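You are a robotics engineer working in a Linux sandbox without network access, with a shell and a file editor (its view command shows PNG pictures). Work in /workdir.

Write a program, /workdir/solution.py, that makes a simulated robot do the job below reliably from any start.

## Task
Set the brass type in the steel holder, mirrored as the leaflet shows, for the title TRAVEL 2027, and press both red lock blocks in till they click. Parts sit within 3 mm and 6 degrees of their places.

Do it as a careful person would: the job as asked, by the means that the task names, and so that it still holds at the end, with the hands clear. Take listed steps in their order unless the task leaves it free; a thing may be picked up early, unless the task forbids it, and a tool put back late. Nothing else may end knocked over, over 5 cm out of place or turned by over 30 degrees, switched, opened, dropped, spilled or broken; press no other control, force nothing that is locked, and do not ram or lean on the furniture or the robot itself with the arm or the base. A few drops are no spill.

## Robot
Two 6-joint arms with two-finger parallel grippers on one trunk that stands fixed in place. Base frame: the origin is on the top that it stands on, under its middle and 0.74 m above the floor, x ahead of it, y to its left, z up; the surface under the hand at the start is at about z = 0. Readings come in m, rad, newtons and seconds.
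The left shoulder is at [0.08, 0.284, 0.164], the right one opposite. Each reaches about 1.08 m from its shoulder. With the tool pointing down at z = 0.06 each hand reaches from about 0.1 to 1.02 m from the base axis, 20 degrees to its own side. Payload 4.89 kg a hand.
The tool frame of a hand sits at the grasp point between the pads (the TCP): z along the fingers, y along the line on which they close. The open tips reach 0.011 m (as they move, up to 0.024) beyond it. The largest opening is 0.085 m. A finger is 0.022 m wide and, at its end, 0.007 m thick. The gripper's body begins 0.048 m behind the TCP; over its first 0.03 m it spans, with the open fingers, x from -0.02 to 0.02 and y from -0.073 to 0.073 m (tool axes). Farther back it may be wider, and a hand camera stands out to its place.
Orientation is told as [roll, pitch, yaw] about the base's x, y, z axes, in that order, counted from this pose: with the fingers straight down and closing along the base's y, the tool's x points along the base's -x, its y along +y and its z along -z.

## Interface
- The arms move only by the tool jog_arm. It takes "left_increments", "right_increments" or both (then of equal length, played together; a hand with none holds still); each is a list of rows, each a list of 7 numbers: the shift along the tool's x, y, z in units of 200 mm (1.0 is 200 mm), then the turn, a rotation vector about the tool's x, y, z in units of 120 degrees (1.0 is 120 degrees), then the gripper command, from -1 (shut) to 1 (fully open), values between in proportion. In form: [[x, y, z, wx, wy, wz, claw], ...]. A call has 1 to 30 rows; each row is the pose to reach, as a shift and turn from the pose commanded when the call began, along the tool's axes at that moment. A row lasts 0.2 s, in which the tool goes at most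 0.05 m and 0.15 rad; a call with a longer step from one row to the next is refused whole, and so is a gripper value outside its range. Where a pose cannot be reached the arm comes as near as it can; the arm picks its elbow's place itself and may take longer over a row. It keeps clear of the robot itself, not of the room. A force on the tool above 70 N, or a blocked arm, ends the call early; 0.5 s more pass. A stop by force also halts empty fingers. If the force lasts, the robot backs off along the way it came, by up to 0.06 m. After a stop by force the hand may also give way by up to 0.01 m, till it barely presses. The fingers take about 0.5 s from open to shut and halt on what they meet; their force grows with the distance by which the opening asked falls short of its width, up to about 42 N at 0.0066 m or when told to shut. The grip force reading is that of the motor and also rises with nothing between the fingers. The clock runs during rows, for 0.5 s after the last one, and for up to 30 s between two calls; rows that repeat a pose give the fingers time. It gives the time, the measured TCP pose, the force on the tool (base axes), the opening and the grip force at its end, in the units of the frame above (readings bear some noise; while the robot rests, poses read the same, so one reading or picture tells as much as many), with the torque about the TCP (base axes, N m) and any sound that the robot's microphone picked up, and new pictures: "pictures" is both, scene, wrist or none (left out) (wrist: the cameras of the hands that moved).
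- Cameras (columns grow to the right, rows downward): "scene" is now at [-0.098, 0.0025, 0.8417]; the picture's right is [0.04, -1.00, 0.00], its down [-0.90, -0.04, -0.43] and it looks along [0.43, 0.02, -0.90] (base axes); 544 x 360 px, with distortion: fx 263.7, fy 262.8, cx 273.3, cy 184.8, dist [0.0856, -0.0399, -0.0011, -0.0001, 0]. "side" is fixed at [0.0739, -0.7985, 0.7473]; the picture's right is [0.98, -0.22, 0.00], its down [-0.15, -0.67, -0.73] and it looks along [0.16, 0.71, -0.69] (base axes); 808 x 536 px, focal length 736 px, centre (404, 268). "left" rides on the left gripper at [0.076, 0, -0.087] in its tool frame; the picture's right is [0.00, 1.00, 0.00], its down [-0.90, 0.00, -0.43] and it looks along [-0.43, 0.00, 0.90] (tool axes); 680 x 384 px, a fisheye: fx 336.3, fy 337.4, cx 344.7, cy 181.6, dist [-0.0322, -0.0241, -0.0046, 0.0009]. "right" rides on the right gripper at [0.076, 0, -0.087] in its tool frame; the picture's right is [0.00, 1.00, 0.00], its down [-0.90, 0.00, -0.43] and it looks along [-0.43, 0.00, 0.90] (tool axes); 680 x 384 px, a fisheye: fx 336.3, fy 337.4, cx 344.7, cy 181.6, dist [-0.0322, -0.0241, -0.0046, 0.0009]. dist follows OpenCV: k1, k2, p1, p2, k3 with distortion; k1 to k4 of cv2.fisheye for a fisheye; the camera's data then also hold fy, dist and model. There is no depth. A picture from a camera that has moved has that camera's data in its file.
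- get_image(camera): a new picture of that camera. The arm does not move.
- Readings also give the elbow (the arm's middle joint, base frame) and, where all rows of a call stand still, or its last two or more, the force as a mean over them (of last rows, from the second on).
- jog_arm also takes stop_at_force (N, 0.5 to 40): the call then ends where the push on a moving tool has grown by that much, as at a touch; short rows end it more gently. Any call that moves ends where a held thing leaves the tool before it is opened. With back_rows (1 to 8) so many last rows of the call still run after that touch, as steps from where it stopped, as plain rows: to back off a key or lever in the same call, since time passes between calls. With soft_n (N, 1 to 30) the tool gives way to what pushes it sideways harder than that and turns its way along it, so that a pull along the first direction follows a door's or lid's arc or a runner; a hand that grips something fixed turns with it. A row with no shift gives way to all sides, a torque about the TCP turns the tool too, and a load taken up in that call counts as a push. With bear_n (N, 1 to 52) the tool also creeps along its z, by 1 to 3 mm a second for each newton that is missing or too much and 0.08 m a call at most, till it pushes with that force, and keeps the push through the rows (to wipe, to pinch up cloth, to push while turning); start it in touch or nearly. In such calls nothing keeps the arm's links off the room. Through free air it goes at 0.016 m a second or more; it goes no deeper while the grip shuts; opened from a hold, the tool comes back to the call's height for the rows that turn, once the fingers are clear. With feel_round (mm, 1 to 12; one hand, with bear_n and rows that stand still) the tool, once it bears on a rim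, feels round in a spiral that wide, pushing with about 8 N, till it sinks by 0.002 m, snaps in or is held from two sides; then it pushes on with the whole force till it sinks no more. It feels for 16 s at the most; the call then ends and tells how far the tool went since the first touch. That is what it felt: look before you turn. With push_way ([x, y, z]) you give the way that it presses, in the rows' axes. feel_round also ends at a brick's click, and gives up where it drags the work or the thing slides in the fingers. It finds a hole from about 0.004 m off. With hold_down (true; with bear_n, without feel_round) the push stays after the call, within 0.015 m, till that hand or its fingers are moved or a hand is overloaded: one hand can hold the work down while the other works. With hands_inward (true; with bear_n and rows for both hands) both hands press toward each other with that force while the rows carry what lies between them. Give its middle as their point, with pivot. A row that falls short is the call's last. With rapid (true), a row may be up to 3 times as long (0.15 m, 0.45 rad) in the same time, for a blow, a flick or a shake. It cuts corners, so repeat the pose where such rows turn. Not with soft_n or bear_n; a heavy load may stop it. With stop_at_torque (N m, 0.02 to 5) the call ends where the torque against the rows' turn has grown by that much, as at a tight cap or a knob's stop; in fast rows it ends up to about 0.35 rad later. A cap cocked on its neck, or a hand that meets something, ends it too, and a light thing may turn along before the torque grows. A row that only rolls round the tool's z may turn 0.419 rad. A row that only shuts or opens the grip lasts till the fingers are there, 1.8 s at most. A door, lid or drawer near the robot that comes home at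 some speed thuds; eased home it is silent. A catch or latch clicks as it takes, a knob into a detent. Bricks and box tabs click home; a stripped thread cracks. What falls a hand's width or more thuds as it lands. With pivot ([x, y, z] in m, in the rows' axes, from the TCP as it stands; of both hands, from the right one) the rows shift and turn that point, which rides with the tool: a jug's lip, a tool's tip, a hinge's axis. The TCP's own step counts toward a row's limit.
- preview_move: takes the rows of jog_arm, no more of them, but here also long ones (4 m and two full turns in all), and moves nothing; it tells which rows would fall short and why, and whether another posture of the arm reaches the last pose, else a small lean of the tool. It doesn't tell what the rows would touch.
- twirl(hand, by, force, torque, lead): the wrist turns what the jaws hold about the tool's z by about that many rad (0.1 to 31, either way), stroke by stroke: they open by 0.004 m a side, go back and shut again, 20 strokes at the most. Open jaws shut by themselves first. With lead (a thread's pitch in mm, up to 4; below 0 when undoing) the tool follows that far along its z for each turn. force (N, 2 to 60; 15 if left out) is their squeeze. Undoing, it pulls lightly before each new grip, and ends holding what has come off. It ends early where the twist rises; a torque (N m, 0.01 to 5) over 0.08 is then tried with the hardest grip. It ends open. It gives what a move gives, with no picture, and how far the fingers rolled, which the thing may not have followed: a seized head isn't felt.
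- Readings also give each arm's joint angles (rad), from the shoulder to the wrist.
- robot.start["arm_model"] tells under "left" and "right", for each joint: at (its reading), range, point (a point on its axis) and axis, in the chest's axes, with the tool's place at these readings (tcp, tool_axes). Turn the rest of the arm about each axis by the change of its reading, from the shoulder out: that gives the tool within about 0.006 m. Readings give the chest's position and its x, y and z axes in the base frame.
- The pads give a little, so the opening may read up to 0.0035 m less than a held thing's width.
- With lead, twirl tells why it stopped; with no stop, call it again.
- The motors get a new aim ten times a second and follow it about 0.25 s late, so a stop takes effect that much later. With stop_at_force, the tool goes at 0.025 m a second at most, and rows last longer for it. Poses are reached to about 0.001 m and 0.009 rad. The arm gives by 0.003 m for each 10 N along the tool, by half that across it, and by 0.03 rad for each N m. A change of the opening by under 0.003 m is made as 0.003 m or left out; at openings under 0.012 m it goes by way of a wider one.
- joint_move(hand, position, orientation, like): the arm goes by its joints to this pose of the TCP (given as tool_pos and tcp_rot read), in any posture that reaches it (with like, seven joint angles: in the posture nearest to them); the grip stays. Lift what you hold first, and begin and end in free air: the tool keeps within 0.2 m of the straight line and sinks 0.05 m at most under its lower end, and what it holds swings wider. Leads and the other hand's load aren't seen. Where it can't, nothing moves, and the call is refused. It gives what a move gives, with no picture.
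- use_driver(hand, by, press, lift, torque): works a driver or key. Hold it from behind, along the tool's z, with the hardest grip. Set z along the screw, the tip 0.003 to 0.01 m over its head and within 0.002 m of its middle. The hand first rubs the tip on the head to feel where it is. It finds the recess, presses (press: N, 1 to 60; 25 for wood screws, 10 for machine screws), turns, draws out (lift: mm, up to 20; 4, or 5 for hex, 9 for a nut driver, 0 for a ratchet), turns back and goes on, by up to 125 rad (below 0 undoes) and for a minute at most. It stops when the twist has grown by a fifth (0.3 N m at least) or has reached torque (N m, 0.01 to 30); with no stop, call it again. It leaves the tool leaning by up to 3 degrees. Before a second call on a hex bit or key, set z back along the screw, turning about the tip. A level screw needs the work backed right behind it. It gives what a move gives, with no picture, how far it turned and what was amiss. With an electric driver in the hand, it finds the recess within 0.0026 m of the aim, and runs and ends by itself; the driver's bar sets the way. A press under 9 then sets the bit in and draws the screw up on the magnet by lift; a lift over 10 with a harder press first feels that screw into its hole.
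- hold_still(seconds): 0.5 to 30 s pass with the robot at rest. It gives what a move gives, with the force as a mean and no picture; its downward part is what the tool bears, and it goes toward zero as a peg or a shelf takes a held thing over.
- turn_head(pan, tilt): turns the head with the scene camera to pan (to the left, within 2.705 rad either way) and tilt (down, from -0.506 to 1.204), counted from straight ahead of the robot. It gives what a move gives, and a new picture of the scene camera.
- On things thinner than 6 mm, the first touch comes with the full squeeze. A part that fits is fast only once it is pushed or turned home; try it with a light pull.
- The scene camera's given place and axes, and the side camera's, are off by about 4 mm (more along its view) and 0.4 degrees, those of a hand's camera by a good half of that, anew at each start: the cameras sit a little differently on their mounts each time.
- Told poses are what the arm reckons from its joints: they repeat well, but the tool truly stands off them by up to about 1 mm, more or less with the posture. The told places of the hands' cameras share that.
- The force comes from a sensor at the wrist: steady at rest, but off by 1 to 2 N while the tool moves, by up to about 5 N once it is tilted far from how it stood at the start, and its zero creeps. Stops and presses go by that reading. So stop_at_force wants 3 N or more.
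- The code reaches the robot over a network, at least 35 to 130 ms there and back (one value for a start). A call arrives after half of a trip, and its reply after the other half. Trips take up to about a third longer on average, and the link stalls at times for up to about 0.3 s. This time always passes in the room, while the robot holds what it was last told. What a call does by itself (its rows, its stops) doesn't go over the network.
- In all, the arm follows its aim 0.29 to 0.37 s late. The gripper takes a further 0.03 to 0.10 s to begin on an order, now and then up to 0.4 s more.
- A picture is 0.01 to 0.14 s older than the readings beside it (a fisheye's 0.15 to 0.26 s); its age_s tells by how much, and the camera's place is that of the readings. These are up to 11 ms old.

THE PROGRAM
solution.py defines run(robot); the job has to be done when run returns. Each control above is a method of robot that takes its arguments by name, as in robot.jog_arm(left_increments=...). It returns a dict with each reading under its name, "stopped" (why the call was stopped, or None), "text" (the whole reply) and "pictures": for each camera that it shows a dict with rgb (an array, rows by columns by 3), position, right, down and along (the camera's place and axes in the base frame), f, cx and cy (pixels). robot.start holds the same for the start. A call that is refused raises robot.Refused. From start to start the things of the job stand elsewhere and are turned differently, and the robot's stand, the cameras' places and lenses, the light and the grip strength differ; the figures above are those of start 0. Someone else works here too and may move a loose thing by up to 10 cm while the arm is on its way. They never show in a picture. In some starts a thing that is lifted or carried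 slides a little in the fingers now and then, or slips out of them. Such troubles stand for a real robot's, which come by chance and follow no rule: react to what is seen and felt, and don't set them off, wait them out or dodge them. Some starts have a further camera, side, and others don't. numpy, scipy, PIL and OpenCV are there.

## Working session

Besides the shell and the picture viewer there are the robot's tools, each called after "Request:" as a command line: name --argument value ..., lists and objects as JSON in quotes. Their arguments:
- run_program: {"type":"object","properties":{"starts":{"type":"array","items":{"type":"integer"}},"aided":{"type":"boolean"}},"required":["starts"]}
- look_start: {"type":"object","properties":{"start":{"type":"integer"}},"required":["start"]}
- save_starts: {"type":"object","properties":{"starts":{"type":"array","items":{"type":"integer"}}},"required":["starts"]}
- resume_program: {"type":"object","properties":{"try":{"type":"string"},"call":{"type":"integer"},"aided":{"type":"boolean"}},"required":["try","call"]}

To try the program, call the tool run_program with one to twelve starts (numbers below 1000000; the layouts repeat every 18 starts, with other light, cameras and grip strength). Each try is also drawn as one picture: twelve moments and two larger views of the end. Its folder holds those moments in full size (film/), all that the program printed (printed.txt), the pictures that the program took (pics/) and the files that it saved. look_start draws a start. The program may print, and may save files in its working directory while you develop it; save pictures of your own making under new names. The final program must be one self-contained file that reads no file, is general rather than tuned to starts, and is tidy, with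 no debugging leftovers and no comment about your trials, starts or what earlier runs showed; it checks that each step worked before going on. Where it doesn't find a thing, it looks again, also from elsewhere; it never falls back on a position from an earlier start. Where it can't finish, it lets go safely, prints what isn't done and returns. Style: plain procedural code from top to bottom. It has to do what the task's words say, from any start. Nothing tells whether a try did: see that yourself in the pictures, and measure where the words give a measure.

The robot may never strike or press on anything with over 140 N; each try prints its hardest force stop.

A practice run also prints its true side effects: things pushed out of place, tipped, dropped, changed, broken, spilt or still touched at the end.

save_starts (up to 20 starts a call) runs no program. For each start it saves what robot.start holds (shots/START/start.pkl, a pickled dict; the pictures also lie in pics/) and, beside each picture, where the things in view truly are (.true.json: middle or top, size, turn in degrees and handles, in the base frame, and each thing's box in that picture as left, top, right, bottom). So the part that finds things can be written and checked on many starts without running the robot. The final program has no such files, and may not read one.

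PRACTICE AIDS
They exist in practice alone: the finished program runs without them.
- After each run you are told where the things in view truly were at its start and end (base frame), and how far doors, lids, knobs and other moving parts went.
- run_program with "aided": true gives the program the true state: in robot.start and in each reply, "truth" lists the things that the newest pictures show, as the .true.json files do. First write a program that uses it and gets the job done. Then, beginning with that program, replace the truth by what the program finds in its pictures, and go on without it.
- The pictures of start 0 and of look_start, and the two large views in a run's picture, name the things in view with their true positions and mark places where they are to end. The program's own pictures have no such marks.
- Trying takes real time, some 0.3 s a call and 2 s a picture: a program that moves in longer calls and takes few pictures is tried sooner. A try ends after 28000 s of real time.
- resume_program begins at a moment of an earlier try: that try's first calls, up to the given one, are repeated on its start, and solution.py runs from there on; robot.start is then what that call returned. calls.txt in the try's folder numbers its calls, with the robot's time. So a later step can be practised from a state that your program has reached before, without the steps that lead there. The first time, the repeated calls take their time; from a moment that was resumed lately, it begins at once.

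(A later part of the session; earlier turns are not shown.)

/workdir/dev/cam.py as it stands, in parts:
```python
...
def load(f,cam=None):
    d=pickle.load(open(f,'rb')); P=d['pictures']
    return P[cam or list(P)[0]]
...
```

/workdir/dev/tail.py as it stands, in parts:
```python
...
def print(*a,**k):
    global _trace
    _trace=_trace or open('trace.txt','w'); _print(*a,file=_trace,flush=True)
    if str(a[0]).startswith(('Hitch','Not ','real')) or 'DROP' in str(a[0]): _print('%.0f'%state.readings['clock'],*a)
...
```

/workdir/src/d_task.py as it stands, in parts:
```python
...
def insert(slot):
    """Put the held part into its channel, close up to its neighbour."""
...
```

```bash
cd /workdir/dev && python3 - <<'E'
import pickle,numpy as np,glob
np.set_printoptions(suppress=True,linewidth=200)
J=pickle.load(open('../runs/015_start11/jogs.pkl','rb'))
for j in J:
    if 650<j[0]<679: print(round(j[0],1),(j[2][:3]*1000).round(1),np.degrees(j[2][3:]).round(1),(j[3]*1000).round(1),np.degrees(j[4]).round(1),j[6],j[7],str(j[8])[:60])
for f in sorted(glob.glob('../runs/015_*/jogs.pkl')):
    J=pickle.load(open(f,'rb'))
    for i,j in enumerate(J):
        if 'feel_round' in j[7]: print(f[8:20],round(j[0]),round(j[0]-J[i-1][0]),'w',j[5],'moved',((j[3]-J[i-1][3])*1000).round(1),'rot',np.degrees(j[4]-J[i-1][4]).round(1),'F',j[6],'next F',J[i+1][6],J[i+2][6])
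E
grep -c "insert(slot" ../runs/015_*/trace.txt
```

```text
651.4 [145.2  -7.2  81.5] [-89.8   0.    0. ] [145.3  -6.6  81.5] [  0.    0.1 -89.7] [-0.4  0.2 -0.7] {} None
653.3 [145.3  -6.6  53. ] [-89.7   0.1   0. ] [145.1  -7.1  64.4] [  0.    0.1 -89.7] [-0.2 -0.3 -0.9] {'stop_at_force': 4} stopped in row 6 (left hand): the force on the tool changed 
671.7 [145.3  -6.6  64.4] [-89.7   0.1   0. ] [145.   -0.4  54.6] [ -0.6  -0.6 -89.8] [-0.8  5.   9.9] {'bear_n': 8, 'feel_round': 3} None
672.7 [145.   -0.4  55.4] [-89.8  -0.6   0.6] [144.9  -0.2  54.6] [ -0.5  -0.9 -89.9] [1.3 0.5 5.9] {} None
673.9 [145.  -13.2  55.4] [-89.8  -0.6   0.6] [144.8  -1.3  54.6] [ -0.8  -1.1 -90. ] [ 0.  -2.3  3. ] {'stop_at_force': 4} stopped in row 3 (left hand): the force on the tool changed 
675.4 [145.  -13.2  55.4] [-89.8  -0.6   0.6] [144.6  -2.9  54.3] [ -0.5  -1.  -89.8] [ 1.7 -3.   2.4] {'stop_at_force': 9} stopped in row 4 (left hand): the force on the tool changed 
677.0 [145.   -2.9  97. ] [-89.8  -0.6   0.6] [144.6  -1.8  93.9] [ -0.6  -0.7 -89.9] [-0.8 -0.3 -0.4] {} None
678.5 [145.   -2.9  97. ] [-89.8  -0.6   0.6] [145.1  -3.2  96.9] [ -0.6  -0.7 -89.9] [-0.3  0.1 -0.7] {} None
015_start1/j 336 7 w 0.0252 moved [-1.5  2.4 -9.3] rot [ 0.7 -0.8  0.5] F [0.4 0.3 0.7] next F [ 0.4  0.2 -0.7] [ 0.6  0.6 -0.9]
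015_start1/j 419 7 w 0.0252 moved [-0.8  0.7 -9.7] rot [ 0.4 -0.3  1. ] F [-0.1 -0.2  1. ] next F [-0.2  0.4 -0.9] [ 0.3  1.8 -0.9]
015_start1/j 602 6 w 0.0252 moved [-0.8  1.2 -9.1] rot [ 0.3 -0.7  0.1] F [-0.9  0.6  0.4] next F [-0.1  0.  -1.1] [ 0.5  0.7 -1.2]
015_start1/j 702 8 w 0.0252 moved [-0.8  1.8 -8.9] rot [-0.9  0.1  0.7] F [-0.6  0.  -0.2] next F [ 0.   0.5 -1.5] [ 0.2  2.5 -1. ]
015_start1/j 781 7 w 0.0252 moved [-1.3  2.1 -9.5] rot [ 0.6 -0.2 -0.2] F [0.  1.3 0.7] next F [ 0.2  0.6 -1.2] [-0.1  2.1 -0.7]
015_start1/j 944 12 w 0.0168 moved [-1.4 -0.4 -7.4] rot [0.1 0.6 1. ] F [-1.   1.6  1.1] next F [-0.4  1.2  0.1] [-0.2  0.7 -0.8]
015_start11/ 593 7 w 0.0164 moved [-1.2  1.5 -8.6] rot [ 1.  -0.1 -0.2] F [0.  0.1 1.2] next F [-0.7  0.1  0.4] [-0.6  0.2 -0.1]
015_start11/ 672 18 w 0.0252 moved [-0.1  6.7 -9.8] rot [-0.6 -0.7 -0.1] F [-0.8  5.   9.9] next F [1.3 0.5 5.9] [ 0.  -2.3  3. ]
015_start11/ 874 6 w 0.0252 moved [-0.9  0.9 -8.6] rot [-0.9  0.3 -0.7] F [ 0.7 -0.1  1.4] next F [-0.2  0.1 -0.2] [-0.2  0.6  0.2]
015_start13/ 740 6 w 0.0168 moved [-1.8 -0.1 -6.8] rot [ 1.3 -0.3  0.7] F [0.8 1.  0.6] next F [ 0.  -0.3 -0.6] [-0.3  0.  -0.8]
015_start13/ 852 7 w 0.0251 moved [-0.5 -1.3 -9.4] rot [ 0.6 -0.2  0.3] F [ 0.1  1.5 -0.9] next F [-0.1  0.8 -2.3] [-0.9  0.1 -2. ]
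015_start2/j 751 18 w 0.0164 moved [-0.7  1.3 -8.8] rot [0.4 2.2 4. ] F [0.7 3.9 7. ] next F [ 0.5 -0.2 -0.3] [ 0.4  0.3 -0.6]
015_start3/j 178 6 w 0.0252 moved [-0.2 -0.8 -8.7] rot [ 0.9  0.2 -0.5] F [-0.1  0.7 -0.1] next F [ 0.  -0.2 -0.9] [-0.7  0.  -0.9]
015_start3/j 458 5 w 0.0252 moved [-0.5  1.  -9.2] rot [-0.7  0.1  1.1] F [-0.3 -1.5  1. ] next F [-0.1 -1.1  0.2] [-1.4 -1.2 -0.2]
015_start3/j 506 18 w 0.0169 moved [-2.8  0.2 -7.3] rot [-0.9 -2.6  1.2] F [8.7 2.3 8.6] next F [-0.7 -1.1  0.6] [-0.9 -1.2  0.3]
015_start3/j 640 6 w 0.0252 moved [ 0.3 -1.  -9.5] rot [0.8 0.2 0. ] F [ 0.  -0.4  0.1] next F [-0.1 -0.6 -1.2] [-0.5 -0.4 -0.7]
015_start4/j 565 6 w 0.0252 moved [-1.   0.6 -8.8] rot [-1.   0.3 -0.3] F [0.8 0.4 0.5] next F [ 0.5  0.1 -1. ] [ 0.3  1.5 -0.8]
015_start4/j 760 19 w 0.0168 moved [-0.2  1.2 -8.7] rot [0.8 1.4 0.2] F [0.6 6.7 1.8] next F [ 0.1 -0.5 -0.2] [ 0.5 -0.2 -0.4]
../runs/015_start1/trace.txt:14
../runs/015_start11/trace.txt:15
../runs/015_start13/trace.txt:14
../runs/015_start17/trace.txt:1
../runs/015_start2/trace.txt:14
../runs/015_start3/trace.txt:14
../runs/015_start4/trace.txt:14
../runs/015_start7/trace.txt:16
../runs/015_start8/trace.txt:17
../runs/015_start9/trace.txt:1
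```

Request:
run_program --starts '[7,8,9,10,13,17,3,11,6,12]' --aided true

```text
start 7: the program ran to its end; ended at 894 s after 512 calls; force stops 0; side effects: none; picture: runs/020_start7/film.png
truly, at the start (base frame, m): steel type holder middle [0.197, 0.015, 0.015], turned -102.0 degrees; letter t type middle [0.221, 0.214, 0.02], turned -90.0 degrees; letter r type middle [0.174, -0.324, 0.012], turned 15.0 degrees; letter a type middle [0.121, 0.248, 0.012], turned -19.0 degrees; letter v type middle [0.221, -0.174, 0.02], turned -90.0 degrees; letter e type middle [0.256, 0.369, 0.012], turned 17.0 degrees; letter l type middle [0.159, -0.226, 0.02], turned -90.0 degrees; diamond type middle [0.221, -0.226, 0.02], turned -90.0 degrees; figure two type middle [0.159, 0.214, 0.02], turned -90.0 degrees; figure nought type middle [0.216, 0.36, 0.012], turned 132.0 degrees; figure two type middle [0.221, -0.122, 0.02], turned -90.0 degrees; figure seven type middle [0.241, -0.325, 0.012], turned 12.0 degrees; diamond type middle [0.257, 0.242, 0.012], turned 177.0 degrees; red lock block middle [0.148, 0.365, 0.013], turned 126.0 degrees; red lock block middle [0.159, -0.278, 0.021], turned -90.0 degrees; type leaflet middle [0.432, 0.02, 0.133], turned -100.0 degrees
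truly, at the end (base frame, m): steel type holder middle [0.197, 0.015, 0.015], turned -102.0 degrees; letter t type middle [0.183, -0.04, 0.03], turned -102.0 degrees; letter r type middle [0.186, -0.022, 0.03], turned -102.0 degrees; letter a type middle [0.19, -0.004, 0.03], turned -102.0 degrees; letter v type middle [0.194, 0.013, 0.03], turned -102.0 degrees; letter e type middle [0.198, 0.031, 0.03], turned -102.0 degrees; letter l type middle [0.201, 0.048, 0.03], turned -102.0 degrees; diamond type middle [0.139, -0.031, 0.03], turned -102.0 degrees; figure two type middle [0.151, 0.022, 0.03], turned -102.0 degrees; figure nought type middle [0.147, 0.005, 0.03], turned 78.0 degrees; figure two type middle [0.143, -0.013, 0.03], turned -102.0 degrees; figure seven type middle [0.155, 0.04, 0.03], turned -102.0 degrees; diamond type middle [0.159, 0.057, 0.03], turned 78.0 degrees; red lock block middle [0.163, 0.078, 0.031], turned 78.0 degrees; red lock block middle [0.206, 0.069, 0.031], turned -102.0 degrees
784 Hitch with the lock: a pose was out of reach.
894 real 1162.5374417304993

start 8: the program ran to its end; ended at 1133 s after 570 calls; force stops 0; side effects: none; picture: runs/020_start8/film.png
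truly, at the start (base frame, m): steel type holder middle [0.164, 0.0, 0.015], turned 175.0 degrees; letter t type middle [0.221, 0.214, 0.02], turned -90.0 degrees; letter r type middle [0.177, -0.328, 0.012], turned 23.0 degrees; letter a type middle [0.159, 0.266, 0.02], turned -90.0 degrees; letter v type middle [0.121, -0.248, 0.012], turned 178.0 degrees; letter e type middle [0.221, 0.318, 0.02], turned -90.0 degrees; letter l type middle [0.159, -0.226, 0.02], turned -90.0 degrees; diamond type middle [0.221, -0.226, 0.02], turned -90.0 degrees; figure two type middle [0.159, 0.214, 0.02], turned -90.0 degrees; figure nought type middle [0.175, 0.371, 0.012], turned -152.0 degrees; figure two type middle [0.221, -0.122, 0.02], turned -90.0 degrees; figure seven type middle [0.159, -0.174, 0.02], turned -90.0 degrees; diamond type middle [0.121, 0.139, 0.012], turned -91.0 degrees; red lock block middle [0.222, 0.361, 0.013], turned 167.0 degrees; red lock block middle [0.127, -0.32, 0.013], turned 108.0 degrees; type leaflet middle [0.42, 0.055, 0.133], turned -107.0 degrees
truly, at the end (base frame, m): steel type holder middle [0.164, 0.0, 0.015], turned 175.0 degrees; letter t type middle [0.108, 0.008, 0.03], turned 175.0 degrees; letter r type middle [0.125, 0.006, 0.03], turned 175.0 degrees; letter a type middle [0.143, 0.005, 0.03], turned 175.0 degrees; letter v type middle [0.161, 0.003, 0.03], turned 175.0 degrees; letter e type middle [0.179, 0.002, 0.03], turned 175.0 degrees; letter l type middle [0.197, 0.0, 0.03], turned 175.0 degrees; diamond type middle [0.111, 0.052, 0.03], turned -5.0 degrees; figure two type middle [0.165, 0.047, 0.03], turned 175.0 degrees; figure nought type middle [0.147, 0.049, 0.03], turned -5.0 degrees; figure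 two type middle [0.129, 0.05, 0.03], turned 175.0 degrees; figure seven type middle [0.183, 0.046, 0.03], turned 175.0 degrees; diamond type middle [0.201, 0.044, 0.03], turned 175.0 degrees; red lock block middle [0.222, 0.042, 0.031], turned 175.0 degrees; red lock block middle [0.219, -0.002, 0.031], turned 175.0 degrees
952 Hitch with the lock: it did not click.
1133 real 1517.0810883045197

start 9: the program ran to its end; ended at 1630 s after 987 calls; force stops 0; side effects: none; picture: runs/020_start9/film.png
truly, at the start (base frame, m): steel type holder middle [0.229, 0.012, 0.015], turned -88.0 degrees; letter t type middle [0.221, 0.214, 0.02], turned -90.0 degrees; letter r type middle [0.13, -0.33, 0.012], turned -49.0 degrees; letter a type middle [0.159, 0.266, 0.02], turned -90.0 degrees; letter v type middle [0.221, -0.174, 0.02], turned -90.0 degrees; letter e type middle [0.151, 0.368, 0.012], turned -6.0 degrees; letter l type middle [0.159, -0.226, 0.02], turned -90.0 degrees; diamond type middle [0.221, -0.226, 0.02], turned -90.0 degrees; figure two type middle [0.159, 0.214, 0.02], turned -90.0 degrees; figure nought type middle [0.224, 0.36, 0.012], turned 49.0 degrees; figure two type middle [0.1, -0.138, 0.009], turned 2.0 degrees; figure seven type middle [0.159, -0.174, 0.02], turned -90.0 degrees; diamond type middle [0.221, 0.162, 0.02], turned -90.0 degrees; red lock block middle [0.159, 0.318, 0.021], turned -90.0 degrees; red lock block middle [0.159, -0.278, 0.021], turned -90.0 degrees; type leaflet middle [0.438, -0.011, 0.133], turned -93.0 degrees
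truly, at the end (base frame, m): steel type holder middle [0.229, 0.012, 0.015], turned -88.0 degrees; letter t type middle [0.228, -0.045, 0.03], turned -88.0 degrees; letter r type middle [0.228, -0.027, 0.03], turned -88.0 degrees; letter a type middle [0.227, -0.009, 0.03], turned -88.0 degrees; letter v type middle [0.226, 0.009, 0.03], turned -88.0 degrees; letter e type middle [0.225, 0.027, 0.03], turned -88.0 degrees; letter l type middle [0.225, 0.045, 0.03], turned -88.0 degrees; diamond type middle [0.185, -0.047, 0.03], turned -88.0 degrees; figure two type middle [0.182, 0.007, 0.03], turned -88.0 degrees; figure nought type middle [0.183, -0.011, 0.03], turned 92.0 degrees; figure two type middle [0.183, -0.029, 0.03], turned -88.0 degrees; figure seven type middle [0.182, 0.025, 0.03], turned -88.0 degrees; diamond type middle [0.18, 0.043, 0.03], turned -88.0 degrees; red lock block middle [0.18, 0.064, 0.031], turned 92.0 degrees; red lock block middle [0.224, 0.066, 0.031], turned -88.0 degrees
118 Hitch with the R: the fingers did not close on the brass as they should.
549 Hitch with the R: a pose was out of reach.
725 Hitch with the E: the arm was stopped (stopped in row 13 (right hand): the arm was blocked (arm near the robot's body); the commanded pose is now the measured one).
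756 Hitch with the E: a pose was out of reach.
783 Hitch with the E: a pose was out of reach.
809 Hitch with the E: a pose was out of reach.
836 Hitch with the E: a pose was out of reach.
863 Hitch with the E: a pose was out of reach.
890 Hitch with the E: a pose was out of reach.
917 Hitch with the E: a pose was out of reach.
944 Hitch with the E: a pose was out of reach.
970 Hitch with the E: a pose was out of reach.
996 Hitch with the E: a pose was out of reach.
1630 real 2124.4704093933105

start 10: the program ran to its end; ended at 572 s after 354 calls; force stops 0; side effects: none; picture: runs/020_start10/film.png
truly, at the start (base frame, m): steel type holder middle [0.202, -0.068, 0.015], turned 82.0 degrees; letter t type middle [0.221, 0.114, 0.02], turned -90.0 degrees; letter r type middle [0.169, -0.426, 0.012], turned -64.0 degrees; letter a type middle [0.159, 0.166, 0.02], turned -90.0 degrees; letter v type middle [0.121, -0.292, 0.012], turned 13.0 degrees; letter e type middle [0.221, 0.218, 0.02], turned -90.0 degrees; letter l type middle [0.159, -0.326, 0.02], turned -90.0 degrees; diamond type middle [0.263, -0.305, 0.012], turned 23.0 degrees; figure two type middle [0.221, 0.264, 0.012], turned 2.0 degrees; figure nought type middle [0.221, 0.166, 0.02], turned -90.0 degrees; figure two type middle [0.221, -0.222, 0.02], turned -90.0 degrees; figure seven type middle [0.259, -0.225, 0.012], turned 166.0 degrees; diamond type middle [0.156, 0.268, 0.012], turned -118.0 degrees; red lock block middle [0.159, 0.218, 0.021], turned -90.0 degrees; red lock block middle [0.256, -0.415, 0.013], turned -34.0 degrees; type leaflet middle [0.422, -0.126, 0.133], turned -97.0 degrees
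truly, at the end (base frame, m): steel type holder middle [0.202, -0.068, 0.015], turned 82.0 degrees; letter t type middle [0.213, -0.012, 0.03], turned 82.0 degrees; letter r type middle [0.169, -0.426, 0.012], turned -64.0 degrees; letter a type middle [0.159, 0.166, 0.02], turned -90.0 degrees; letter v type middle [0.121, -0.292, 0.012], turned 13.0 degrees; letter e type middle [0.221, 0.218, 0.02], turned -90.0 degrees; letter l type middle [0.159, -0.326, 0.02], turned -90.0 degrees; diamond type middle [0.263, -0.305, 0.012], turned 23.0 degrees; figure two type middle [0.221, 0.264, 0.012], turned 2.0 degrees; figure nought type middle [0.221, 0.166, 0.02], turned -90.0 degrees; figure two type middle [0.221, -0.222, 0.02], turned -90.0 degrees; figure seven type middle [0.259, -0.225, 0.012], turned 166.0 degrees; diamond type middle [0.156, 0.268, 0.012], turned -118.0 degrees; red lock block middle [0.159, 0.218, 0.021], turned -90.0 degrees; red lock block middle [0.256, -0.415, 0.013], turned -34.0 degrees
174 Hitch with the R: the R is not where it was seen.
202 Hitch with the R: a pose was out of reach.
232 Hitch with the R: a pose was out of reach.
262 Hitch with the R: a pose was out of reach.
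292 Hitch with the R: a pose was out of reach.
323 Hitch with the R: a pose was out of reach.
353 Hitch with the R: a pose was out of reach.
390 Hitch with the R: the arm was stopped (stopped in row 12 (left hand): the arm was blocked (arm near the robot's body); the commanded pose is now the measured one).
418 Hitch with the R: a pose was out of reach.
448 Hitch with the R: a pose was out of reach.
479 Hitch with the R: a pose was out of reach.
508 Hitch with the R: a pose was out of reach.
539 Hitch with the R: a pose was out of reach.
572 Not done: the R is not set.
572 Not done: the A is not set.
572 Not done: the V is not set.
572 Not done: the E is not set.
572 Not done: the L is not set.
572 Not done: the lock is not set.
572 Not done: the diamond is not set.
572 Not done: the 2 is not set.
572 Not done: the 0 is not set.
572 Not done: the 2 is not set.
572 Not done: the 7 is not set.
572 Not done: the diamond is not set.
572 Not done: the lock is not set.
572 real 812.6405892372131

start 13: the program ran to its end; ended at 1486 s after 775 calls; force stops 0; side effects: none; picture: runs/020_start13/film.png
truly, at the start (base frame, m): steel type holder middle [0.185, -0.081, 0.015], turned -20.0 degrees; letter t type middle [0.276, 0.137, 0.009], turned -175.0 degrees; letter r type middle [0.174, -0.417, 0.012], turned 77.0 degrees; letter a type middle [0.159, 0.166, 0.02], turned -90.0 degrees; letter v type middle [0.221, -0.274, 0.02], turned -90.0 degrees; letter e type middle [0.221, 0.218, 0.02], turned -90.0 degrees; letter l type middle [0.241, -0.429, 0.012], turned -60.0 degrees; diamond type middle [0.221, -0.326, 0.02], turned -90.0 degrees; figure two type middle [0.159, 0.114, 0.02], turned -90.0 degrees; figure nought type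 middle [0.185, 0.256, 0.012], turned 73.0 degrees; figure two type middle [0.221, -0.222, 0.02], turned -90.0 degrees; figure seven type middle [0.159, -0.274, 0.02], turned -90.0 degrees; diamond type middle [0.221, 0.062, 0.02], turned -90.0 degrees; red lock block middle [0.25, 0.26, 0.013], turned -69.0 degrees; red lock block middle [0.159, -0.378, 0.021], turned -90.0 degrees; teal t-shirt middle [0.433, -0.68, 0.03], its own corners (two of the hem, then the upper outer ends) [[0.356, -0.659, 0.002], [0.422, -0.709, 0.005], [0.421, -0.766, 0.001], [0.378, -0.591, 0.001]], the middle of its top edge [0.532, -0.705, 0.009], 18% lying open
truly, at the end (base frame, m): steel type holder middle [0.185, -0.081, 0.015], turned -20.0 degrees; letter t type middle [0.238, -0.104, 0.03], turned -20.0 degrees; letter r type middle [0.221, -0.097, 0.03], turned -20.0 degrees; letter a type middle [0.204, -0.091, 0.03], turned -20.0 degrees; letter v type middle [0.187, -0.085, 0.03], turned -20.0 degrees; letter e type middle [0.17, -0.079, 0.03], turned -20.0 degrees; letter l type middle [0.153, -0.073, 0.03], turned -20.0 degrees; diamond type middle [0.138, -0.114, 0.03], turned -20.0 degrees; figure two type middle [0.206, -0.139, 0.03], turned -20.0 degrees; figure nought type middle [0.189, -0.132, 0.03], turned -20.0 degrees; figure two type middle [0.172, -0.126, 0.03], turned -20.0 degrees; figure seven type middle [0.155, -0.12, 0.03], turned -20.0 degrees; diamond type middle [0.223, -0.145, 0.03], turned 160.0 degrees; red lock block middle [0.133, -0.065, 0.031], turned -20.0 degrees; red lock block middle [0.118, -0.106, 0.031], turned 160.0 degrees
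326 Hitch with the R: a pose was out of reach.
364 Hitch with the R: a part slipped out of the fingers.
1226 Hitch with the lock: the fingers did not close on the lock as they should.
1281 Hitch with the lock: a part slipped out of the fingers.
1486 real 1990.8021349906921

start 17: the program ran to its end; ended at 889 s after 489 calls; force stops 0; side effects: none; picture: runs/020_start17/film.png
truly, at the start (base frame, m): steel type holder middle [0.218, -0.041, 0.015], turned -86.0 degrees; letter t type middle [0.221, 0.164, 0.02], turned -90.0 degrees; letter r type middle [0.159, -0.38, 0.012], turned -123.0 degrees; letter a type middle [0.159, 0.216, 0.02], turned -90.0 degrees; letter v type middle [0.112, -0.186, 0.012], turned -77.0 degrees; letter e type middle [0.221, 0.268, 0.02], turned -90.0 degrees; letter l type middle [0.159, -0.276, 0.02], turned -90.0 degrees; diamond type middle [0.221, -0.276, 0.02], turned -90.0 degrees; figure two type middle [0.159, 0.164, 0.02], turned -90.0 degrees; figure nought type middle [0.221, 0.216, 0.02], turned -90.0 degrees; figure two type middle [0.221, -0.172, 0.02], turned -90.0 degrees; figure seven type middle [0.159, -0.224, 0.02], turned -90.0 degrees; diamond type middle [0.15, 0.318, 0.012], turned -159.0 degrees; red lock block middle [0.239, 0.309, 0.013], turned 170.0 degrees; red lock block middle [0.238, -0.377, 0.013], turned 28.0 degrees; type leaflet middle [0.432, -0.009, 0.133], turned -89.0 degrees
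truly, at the end (base frame, m): steel type holder middle [0.218, -0.041, 0.015], turned -86.0 degrees; letter t type middle [0.218, -0.098, 0.03], turned -86.0 degrees; letter r type middle [0.217, -0.08, 0.03], turned -86.0 degrees; letter a type middle [0.217, -0.062, 0.03], turned -86.0 degrees; letter v type middle [0.215, -0.044, 0.03], turned -86.0 degrees; letter e type middle [0.214, -0.026, 0.03], turned -86.0 degrees; letter l type middle [0.213, -0.008, 0.03], turned -86.0 degrees; diamond type middle [0.175, -0.101, 0.03], turned -86.0 degrees; figure two type middle [0.171, -0.047, 0.03], turned -86.0 degrees; figure nought type middle [0.172, -0.065, 0.03], turned -86.0 degrees; figure two type middle [0.173, -0.083, 0.03], turned -86.0 degrees; figure seven type middle [0.17, -0.029, 0.03], turned -86.0 degrees; diamond type middle [0.169, -0.011, 0.03], turned -86.0 degrees; red lock block middle [0.168, 0.011, 0.031], turned -85.0 degrees; red lock block middle [0.212, 0.014, 0.031], turned 94.0 degrees
889 real 1207.1152856349945

start 3: the program ran to its end; ended at 598 s after 346 calls; force stops 0; side effects: none; picture: runs/020_start3/film.png
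truly, at the start (base frame, m): steel type holder middle [0.184, 0.005, 0.015], turned -5.0 degrees; letter t type middle [0.148, 0.363, 0.012], turned 64.0 degrees; letter r type middle [0.221, -0.278, 0.02], turned -90.0 degrees; letter a type middle [0.154, 0.259, 0.02], turned -78.0 degrees; letter v type middle [0.221, -0.174, 0.02], turned -90.0 degrees; letter e type middle [0.209, 0.368, 0.012], turned -116.0 degrees; letter l type middle [0.159, -0.226, 0.02], turned -90.0 degrees; diamond type middle [0.221, -0.226, 0.02], turned -90.0 degrees; figure two type middle [0.127, 0.149, 0.012], turned 96.0 degrees; figure nought type middle [0.215, 0.272, 0.02], turned -78.0 degrees; figure two type middle [0.221, -0.122, 0.02], turned -90.0 degrees; figure seven type middle [0.159, -0.174, 0.02], turned -90.0 degrees; diamond type middle [0.236, 0.17, 0.02], turned -78.0 degrees; red lock block middle [0.143, 0.31, 0.021], turned -78.0 degrees; red lock block middle [0.218, -0.324, 0.013], turned -16.0 degrees; type leaflet middle [0.429, 0.053, 0.133], turned -92.0 degrees
truly, at the end (base frame, m): steel type holder middle [0.184, 0.005, 0.015], turned -5.0 degrees; letter t type middle [0.148, 0.363, 0.012], turned 64.0 degrees; letter r type middle [0.221, -0.278, 0.02], turned -90.0 degrees; letter a type middle [0.154, 0.259, 0.02], turned -78.0 degrees; letter v type middle [0.221, -0.174, 0.02], turned -90.0 degrees; letter e type middle [0.209, 0.368, 0.012], turned -116.0 degrees; letter l type middle [0.159, -0.226, 0.02], turned -90.0 degrees; diamond type middle [0.221, -0.226, 0.02], turned -90.0 degrees; figure two type middle [0.127, 0.149, 0.012], turned 96.0 degrees; figure nought type middle [0.215, 0.272, 0.02], turned -78.0 degrees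; figure two type middle [0.221, -0.122, 0.02], turned -90.0 degrees; figure seven type middle [0.159, -0.174, 0.02], turned -90.0 degrees; diamond type middle [0.236, 0.17, 0.02], turned -78.0 degrees; red lock block middle [0.143, 0.31, 0.021], turned -78.0 degrees; red lock block middle [0.218, -0.324, 0.013], turned -16.0 degrees
75 Hitch with the T: the arm was stopped (stopped in row 13 (right hand): the arm was blocked (arm near the robot's body); the commanded pose is now the measured one).
105 Hitch with the T: a pose was out of reach.
171 Hitch with the T: a pose was out of reach.
236 Hitch with the T: a pose was out of reach.
267 Hitch with the T: a pose was out of reach.
299 Hitch with the T: a pose was out of reach.
329 Hitch with the T: a pose was out of reach.
370 Hitch with the T: the arm was stopped (stopped in row 13 (right hand): the arm was blocked (arm near the robot's body); the commanded pose is now the measured one).
400 Hitch with the T: a pose was out of reach.
443 Hitch with the T: the arm was stopped (stopped in row 13 (right hand): the arm was blocked (arm near the robot's body); the commanded pose is now the measured one).
475 Hitch with the T: a pose was out of reach.
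540 Hitch with the T: a pose was out of reach.
582 Hitch with the T: the arm was stopped (stopped in row 14 (right hand): the arm was blocked (arm near the robot's body); the commanded pose is now the measured one).
598 Not done: the T is not set.
598 Not done: the R is not set.
598 Not done: the A is not set.
598 Not done: the V is not set.
598 Not done: the E is not set.
598 Not done: the L is not set.
598 Not done: the lock is not set.
598 Not done: the diamond is not set.
598 Not done: the 2 is not set.
598 Not done: the 0 is not set.
598 Not done: the 2 is not set.
598 Not done: the 7 is not set.
598 Not done: the diamond is not set.
598 Not done: the lock is not set.
598 real 826.2859554290771

start 11: the program ran to its end; ended at 903 s after 464 calls; force stops 0; side effects: none; picture: runs/020_start11/film.png
truly, at the start (base frame, m): steel type holder middle [0.192, 0.024, 0.015], turned -90.0 degrees; letter t type middle [0.221, 0.214, 0.02], turned -90.0 degrees; letter r type middle [0.221, -0.278, 0.02], turned -90.0 degrees; letter a type middle [0.159, 0.266, 0.02], turned -90.0 degrees; letter v type middle [0.221, -0.174, 0.02], turned -90.0 degrees; letter e type middle [0.158, 0.375, 0.009], turned -91.0 degrees; letter l type middle [0.143, -0.322, 0.012], turned 30.0 degrees; diamond type middle [0.221, -0.226, 0.02], turned -90.0 degrees; figure two type middle [0.159, 0.214, 0.02], turned -90.0 degrees; figure nought type middle [0.221, 0.266, 0.02], turned -90.0 degrees; figure two type middle [0.256, -0.138, 0.012], turned 4.0 degrees; figure seven type middle [0.159, -0.174, 0.02], turned -90.0 degrees; diamond type middle [0.221, 0.162, 0.02], turned -90.0 degrees; red lock block middle [0.205, 0.366, 0.013], turned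 131.0 degrees; red lock block middle [0.241, -0.328, 0.013], turned -82.0 degrees; type leaflet middle [0.441, 0.009, 0.133], turned -72.0 degrees
truly, at the end (base frame, m): steel type holder middle [0.192, 0.024, 0.015], turned -90.0 degrees; letter t type middle [0.189, -0.033, 0.03], turned -90.0 degrees; letter r type middle [0.189, -0.015, 0.03], turned -90.0 degrees; letter a type middle [0.189, 0.003, 0.03], turned -90.0 degrees; letter v type middle [0.189, 0.021, 0.03], turned -90.0 degrees; letter e type middle [0.189, 0.039, 0.03], turned -90.0 degrees; letter l type middle [0.189, 0.057, 0.03], turned -90.0 degrees; diamond type middle [0.145, -0.032, 0.03], turned -90.0 degrees; figure two type middle [0.145, 0.022, 0.03], turned -90.0 degrees; figure nought type middle [0.145, 0.004, 0.03], turned -90.0 degrees; figure two type middle [0.145, -0.014, 0.03], turned -90.0 degrees; figure seven type middle [0.145, 0.04, 0.03], turned -90.0 degrees; diamond type middle [0.145, 0.058, 0.03], turned -90.0 degrees; red lock block middle [0.145, 0.079, 0.031], turned 90.0 degrees; red lock block middle [0.189, 0.079, 0.031], turned -90.0 degrees
903 real 1231.9517550468445

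start 6: the program ran to its end; ended at 1280 s after 936 calls; force stops 0; side effects: none; picture: runs/020_start6/film.png
truly, at the start (base frame, m): steel type holder middle [0.192, 0.066, 0.015], turned -90.0 degrees; letter t type middle [0.221, 0.264, 0.02], turned -90.0 degrees; letter r type middle [0.229, -0.225, 0.02], turned -88.0 degrees; letter a type middle [0.159, 0.316, 0.02], turned -90.0 degrees; letter v type middle [0.225, -0.121, 0.02], turned -88.0 degrees; letter e type middle [0.221, 0.368, 0.02], turned -90.0 degrees; letter l type middle [0.131, -0.271, 0.012], turned -44.0 degrees; diamond type middle [0.227, -0.173, 0.02], turned -88.0 degrees; figure two type middle [0.171, 0.409, 0.012], turned -109.0 degrees; figure nought type middle [0.221, 0.316, 0.02], turned -90.0 degrees; figure two type middle [0.224, -0.069, 0.02], turned -88.0 degrees; figure seven type middle [0.214, -0.28, 0.009], turned 145.0 degrees; diamond type middle [0.102, 0.192, 0.009], turned -176.0 degrees; red lock block middle [0.236, 0.412, 0.013], turned 62.0 degrees; red lock block middle [0.167, -0.227, 0.021], turned -88.0 degrees; type leaflet middle [0.434, 0.087, 0.133], turned -73.0 degrees
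truly, at the end (base frame, m): steel type holder middle [0.192, 0.066, 0.015], turned -90.0 degrees; letter t type middle [0.188, 0.009, 0.03], turned -90.0 degrees; letter r type middle [0.189, 0.027, 0.03], turned -90.0 degrees; letter a type middle [0.189, 0.045, 0.03], turned -90.0 degrees; letter v type middle [0.189, 0.063, 0.03], turned -90.0 degrees; letter e type middle [0.19, 0.081, 0.03], turned -90.0 degrees; letter l type middle [0.189, 0.099, 0.03], turned -90.0 degrees; diamond type middle [0.227, -0.173, 0.02], turned -88.0 degrees; figure two type middle [0.163, 0.417, 0.012], turned -102.0 degrees; figure nought type middle [0.145, 0.045, 0.03], turned -90.0 degrees; figure two type middle [0.145, 0.027, 0.03], turned -90.0 degrees; figure seven type middle [0.214, -0.28, 0.009], turned 145.0 degrees; diamond type middle [0.145, 0.009, 0.03], turned -90.0 degrees; red lock block middle [0.236, 0.412, 0.013], turned 62.0 degrees; red lock block middle [0.19, 0.12, 0.031], turned -90.0 degrees
538 Hitch with the L: a part slipped out of the fingers.
842 Hitch with the 2: the fingers did not close on the 2 as they should.
864 Hitch with the 2: the arm was stopped (stopped in row 14 (right hand): the arm was blocked (arm near the robot's body); the commanded pose is now the measured one).
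891 Hitch with the 2: a pose was out of reach.
921 Hitch with the 2: a pose was out of reach.
951 Hitch with the 2: a pose was out of reach.
980 Hitch with the 2: a pose was out of reach.
1044 Hitch with the 2: a pose was out of reach.
1090 Hitch with the 2: the arm was stopped (stopped in row 19 (right hand): the arm was blocked (arm near the robot's body); the commanded pose is now the measured one).
1112 Hitch with the 2: the arm was stopped (stopped in row 15 (right hand): the arm was blocked (arm near the robot's body); the commanded pose is now the measured one).
1140 Hitch with the 2: a pose was out of reach.
1171 Hitch with the 2: a pose was out of reach.
1201 Hitch with the 2: a pose was out of reach.
1244 Hitch with the 2: a pose was out of reach.
1280 Not done: the 2 is not set.
1280 Not done: the 7 is not set.
1280 Not done: the diamond is not set.
1280 Not done: the lock is not set.
1280 real 1645.0549671649933

start 12: the program ran to its end; ended at 1079 s after 558 calls; force stops 0; side effects: none; picture: runs/020_start12/film.png
truly, at the start (base frame, m): steel type holder middle [0.226, 0.02, 0.015], turned 99.0 degrees; letter t type middle [0.245, 0.361, 0.012], turned -67.0 degrees; letter r type middle [0.259, -0.17, 0.012], turned -4.0 degrees; letter a type middle [0.159, 0.266, 0.02], turned -90.0 degrees; letter v type middle [0.221, -0.174, 0.02], turned -90.0 degrees; letter e type middle [0.221, 0.318, 0.02], turned -90.0 degrees; letter l type middle [0.102, -0.266, 0.009], turned -169.0 degrees; diamond type middle [0.221, -0.226, 0.02], turned -90.0 degrees; figure two type middle [0.187, 0.355, 0.012], turned 90.0 degrees; figure nought type middle [0.221, 0.266, 0.02], turned -90.0 degrees; figure two type middle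 [0.221, -0.122, 0.02], turned -90.0 degrees; figure seven type middle [0.177, -0.327, 0.012], turned -150.0 degrees; diamond type middle [0.221, 0.162, 0.02], turned -90.0 degrees; red lock block middle [0.159, 0.318, 0.021], turned -90.0 degrees; red lock block middle [0.125, -0.32, 0.013], turned -133.0 degrees; type leaflet middle [0.426, 0.027, 0.133], turned -91.0 degrees
truly, at the end (base frame, m): steel type holder middle [0.226, 0.02, 0.015], turned 99.0 degrees; letter t type middle [0.22, 0.077, 0.03], turned 99.0 degrees; letter r type middle [0.222, 0.059, 0.03], turned 99.0 degrees; letter a type middle [0.226, 0.041, 0.03], turned 100.0 degrees; letter v type middle [0.229, 0.024, 0.03], turned 100.0 degrees; letter e type middle [0.232, 0.006, 0.03], turned 100.0 degrees; letter l type middle [0.235, -0.012, 0.03], turned 100.0 degrees; diamond type middle [0.263, 0.084, 0.03], turned -81.0 degrees; figure two type middle [0.272, 0.031, 0.03], turned 99.0 degrees; figure nought type middle [0.269, 0.049, 0.03], turned -81.0 degrees; figure two type middle [0.266, 0.067, 0.03], turned 99.0 degrees; figure seven type middle [0.275, 0.013, 0.03], turned 99.0 degrees; diamond type middle [0.278, -0.005, 0.03], turned -81.0 degrees; red lock block middle [0.281, -0.026, 0.031], turned -80.0 degrees; red lock block middle [0.238, -0.033, 0.031], turned -81.0 degrees
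76 Hitch with the T: a part slipped out of the fingers.
1079 real 1485.5810298919678
```

```bash
cd /workdir/dev && cat > jg.py <<'E'
import pickle,numpy as np,sys
np.set_printoptions(suppress=True,linewidth=220)
J=pickle.load(open(f'/workdir/runs/{sys.argv[1]}/jogs.pkl','rb')); a,b=float(sys.argv[2]),float(sys.argv[3])
for j in J:
    if a<j[0]<b: print(round(j[0],1),j[1][0],(j[2][:3]*1000).round(0),np.degrees(j[2][3:]).round(0),'->',(j[3]*1000).round(1),np.degrees(j[4]).round(0),'w',j[5],j[6],list(j[7].values()),str(j[8])[:70] if j[8] else '')
E
cut -c1-170 ../runs/020_start3/trace.txt | head -24; python3 jg.py 020_start3 44 106; cut -c1-170 ../runs/020_start10/trace.txt | sed -n 18,40p;  python3 jg.py 020_start10 150 203
```

```text
  12.2 r survey()
  24.3 r locate_holder(7 views)
         fit_holder 4 H[181.2 -19.2] -4.77 n389 sh0.93 d [1.  1.1 1.8] [-0.4  1.4  0.4 -1.6 -0.1  0. ]
  40.7   stock 7 views [diamond[235.7 169.8  23.5] y102.0 up[0. 0. 1.] s0.97, A[154.3 259.   23.5] y-77.9 up[0. 0. 1.] s0.97, 0[214.3 271.9  19.5] y102.4 up[0. 0. 1.] s0.
  71.2   stock 3 views [T[148.  363.3  11.5] y64.4 up[0. 0. 1.] s0.97] gone []
  71.2 r   examine(T[148.8 361.9  14.7] y64.2 up[0. 0. 1.] s0.97?) -> T[148.  363.3  11.5] y64.4 up[0. 0. 1.] s0.97
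  71.2 r move_aside(T[148.  363.3  11.5] y64.4 up[0. 0. 1.] s0.97)
  71.2 r pick(T[148.  363.3  11.5] y64.4 up[0. 0. 1.] s0.97, 2.6951, -0.4189, 0.0000)
  75.1     jog {'pictures': 'wrist'} [168.1 343.4  96.4] w 0.0252 stopped in row 13 (right hand): the arm was blocked (arm near the robot's body); the commanded pose is n
Hitch with the T: the arm was stopped (stopped in row 13 (right hand): the arm was blocked (arm near the robot's body); the commanded pose is now the measured one).
  91.0   stock 4 views [A[153.5 259.5  19.5] y-77.9 up[0. 0. 1.] s0.97, diamond[235.6 170.6  19.5] y102.0 up[0. 0. 1.] s0.97, E[209.1 368.9  11.5] y-115.4 up[0. 0. 1.] s0
  91.0 r move_aside(T[147.7 363.3  11.5] y64.8 up[0. 0. 1.] s0.97)
  91.0 r pick(T[147.7 363.3  11.5] y64.8 up[0. 0. 1.] s0.97, 2.7019, -0.4189, 0.0000)
Hitch with the T: a pose was out of reach.
 123.0 r locate_holder(4 views)
         fit_holder 1 H[431.2 119.5] 51.77 n14 sh0.12 d [  0.8   2.7 -26. ] 
         fit_holder 4 H[181.2 -19.2] -4.76 n381 sh0.92 d [ 0.  -0.3  1.4] [-0.4  1.4  0.4 -1.6 -0.1  0. ]
 157.2   stock 4 views 0 views gone []
 157.2 r move_aside(T[148.  363.3  11.5] y64.7 up[0. 0. 1.] s0.96)
 157.2 r pick(T[148.  363.3  11.5] y64.7 up[0. 0. 1.] s0.96, 2.7001, -0.4189, 0.0000)
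Hitch with the T: a pose was out of reach.
 187.5 r locate_holder(4 views)
         fit_holder 1 H[432.3 116.7] 52.11 n12 sh0.10 d [  1.2   0.5 -26.9] 
         fit_holder 4 H[181.4 -19.1] -4.76 n380 sh0.91 d [ 0.4 -0.1  0.9] [-0.4  1.4  0.4 -1.6 -0.1  0. ]
63.1 r [167. 271. 142.] [28.  0.  0.] -> [166.4 271.  141.3] [-0.  0. 28.] w 0.0601 [ 0.4  0.  -0.3] ['wrist'] 
67.4 r [163. 325. 112.] [120.   0.   0.] -> [162.2 324.7 112. ] [ -0.   0. 119.] w 0.0601 [ 0.4  0.  -0.3] ['wrist'] 
71.2 r [185. 280. 142.] [205.   0.   0.] -> [186.  280.1 141.6] [   0.   -0. -154.] w 0.0601 [ 0.3 -0.2 -0.4] ['wrist'] 
75.1 r [157. 359.  85.] [154.  10.  22.] -> [168.1 343.4  96.4] [  0. -19. 154.] w 0.0252 [-0.8  0.3  0.4] ['wrist'] stopped in row 13 (right hand): the arm was blocked (arm near the robo
78.6 r [157. 242. 142.] [204.   0.   0.] -> [156.4 242.1 142.5] [   1.    0. -156.] w 0.0853 [ 0.1  0.2 -0.1] ['wrist'] 
82.6 r [167. 329. 165.] [118.   0.   0.] -> [166.8 329.9 165.2] [  0.   0. 118.] w 0.0853 [ 0.4 -0.3 -0.5] ['wrist'] 
87.1 r [204. 328. 112.] [26.  0.  0.] -> [204.2 328.5 111.2] [ 0.  0. 26.] w 0.0853 [ 0.4 -0.6  0. ] ['wrist'] 
91.0 r [196. 241. 195.] [-60.   0.   0.] -> [195.3 240.3 195.4] [ -0.   0. -60.] w 0.0853 [ 0.3  0.  -0.3] ['wrist'] 
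100.9 r [220. 259. 133.] [75.  0.  0.] -> [221.2 259.1 133.3] [ 0. -0. 75.] w 0.0252 [-0.1  0.   0.4] [] 
104.3 r [157. 359.  85.] [155.  10.  22.] -> [157.7 358.9  94. ] [ -0. -24. 155.] w 0.0252 [-0.9  0.7  1. ] ['wrist'] 
105.1 r [157. 359.  85.] [155.  10.  22.] -> [157.9 358.9  94.3] [ -0. -24. 155.] w 0.0252 [-0.9  0.5  0.9] ['wrist'] 
         fit_holder 4 H[226.2 -71.8] 81.55 n395 sh0.93 d [-2.6 -5.5 -3.6] [-2.8  2.7 -2.1 -7.4  0.4 -0. ]
 143.8   stock 7 views [diamond[ 261.8 -304.2   11.5] y22.9 up[0. 0. 1.] s0.98, 7[ 257.9 -224.6   11.5] y166.1 up[0. 0. 1.] s0.98, L[ 158.3 -325.4   19.5] y-89.3 up[0. 0.
 169.0   stock 1 views 0 views gone []
 169.0 l   examine(R[ 166.9 -429.5    7.3] y-63.1 up[0. 0. 1.] s0.96?) -> R[ 170.2 -418.4   23.5] y-64.8 up[0. 0. 1.] s0.92
 169.0 l move_aside(R[ 170.2 -418.4   23.5] y-64.8 up[0. 0. 1.] s0.92)
 169.0 l pick(R[ 170.2 -418.4   23.5] y-64.8 up[0. 0. 1.] s0.92, 3.4072, -0.4189, 0.0000)
 173.7 l   refit(view, R[ 170.2 -418.4   23.5] y-64.8 up[0. 0. 1.] s0.92) -> None
Hitch with the R: the R is not where it was seen.
 187.0   stock 3 views [R[ 167.8 -426.4   11.5] y-63.7 up[0. 0. 1.] s0.91] gone []
 187.0 l move_aside(R[ 167.8 -426.4   11.5] y-63.7 up[0. 0. 1.] s0.91)
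 187.0 l pick(R[ 167.8 -426.4   11.5] y-63.7 up[0. 0. 1.] s0.91, 3.4255, -0.4189, 0.0000)
Hitch with the R: a pose was out of reach.
 216.7   stock 3 views [7[ 259.5 -223.2    8.3] y165.8 up[0. 0. 1.] s0.96?, 2[ 220.8 -220.1   16.6] y-90.3 up[0. 0. 1.] s0.95?] gone []
 216.7 l move_aside(R[ 167.6 -426.5   11.5] y-63.6 up[0. 0. 1.] s0.94)
 216.7 l pick(R[ 167.6 -426.5   11.5] y-63.6 up[0. 0. 1.] s0.94, 3.4274, -0.4189, 0.0000)
Hitch with the R: a pose was out of reach.
 246.7   stock 3 views [2[ 220.5 -220.9   19.5] y-90.6 up[0. 0. 1.] s0.95] gone []
 246.7 l move_aside(R[ 167.8 -426.1   11.5] y-64.2 up[0. 0. 1.] s0.94)
 246.7 l pick(R[ 167.8 -426.1   11.5] y-64.2 up[0. 0. 1.] s0.94, 3.4176, -0.4189, 0.0000)
Hitch with the R: a pose was out of reach.
 276.1   stock 3 views [2[ 221.  -220.    16.6] y-90.4 up[0. 0. 1.] s0.95?] gone []
 276.1 l move_aside(R[ 167.8 -426.2   11.5] y-63.7 up[0. 0. 1.] s0.91)
 276.1 l pick(R[ 167.8 -426.2   11.5] y-63.7 up[0. 0. 1.] s0.91, 3.4266, -0.4189, 0.0000)
165.8 l [ 220. -200.  135.] [-57.   0.   0.] -> [ 219.6 -199.2  133.4] [ -0.   0. -57.] w 0.0604 [0.  0.6 0.5] [] 
169.0 l [ 180. -361.  127.] [-120.    0.    0.] -> [ 179.4 -360.8  126.3] [  -0.    0. -120.] w 0.0604 [-0.1  0.6  0.6] ['wrist'] 
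173.7 l [ 180. -416.   97.] [-165.   -6.   23.] -> [ 179.8 -415.9   96.9] [   0.  -24. -165.] w 0.0293 [-0.8 -0.8  0.2] ['wrist'] 
178.0 l [ 180. -341.  195.] [-119.    0.    0.] -> [ 179.8 -341.3  194.7] [   0.   -0. -118.] w 0.0851 [-0.2  0.6  0.3] ['wrist'] 
182.7 l [ 215. -371.  127.] [-27.   0.   0.] -> [ 214.9 -371.3  127.2] [  0.   0. -27.] w 0.0851 [0.  0.7 0.4] ['wrist'] 
187.0 l [ 197. -312.  195.] [59.  0.  0.] -> [ 196.7 -311.6  194.9] [ 0.  0. 59.] w 0.0851 [0.  0.9 0.3] ['wrist'] 
197.5 l [ 220. -270.  139.] [-68.   0.   0.] -> [ 220.5 -269.8  139.2] [  0.  -0. -68.] w 0.0296 [-0.3  0.5  1. ] [] 
201.6 l [ 177. -424.   85.] [-164.   -7.   23.] -> [ 178.1 -423.3   92.6] [   0.  -24. -164.] w 0.0296 [-0.8 -0.1  0.1] ['wrist'] 
202.5 l [ 177. -424.   85.] [-164.   -7.   23.] -> [ 178.2 -423.2   92.6] [   0.  -24. -164.] w 0.0296 [-0.6 -0.4 -0.1] ['wrist'] 
```

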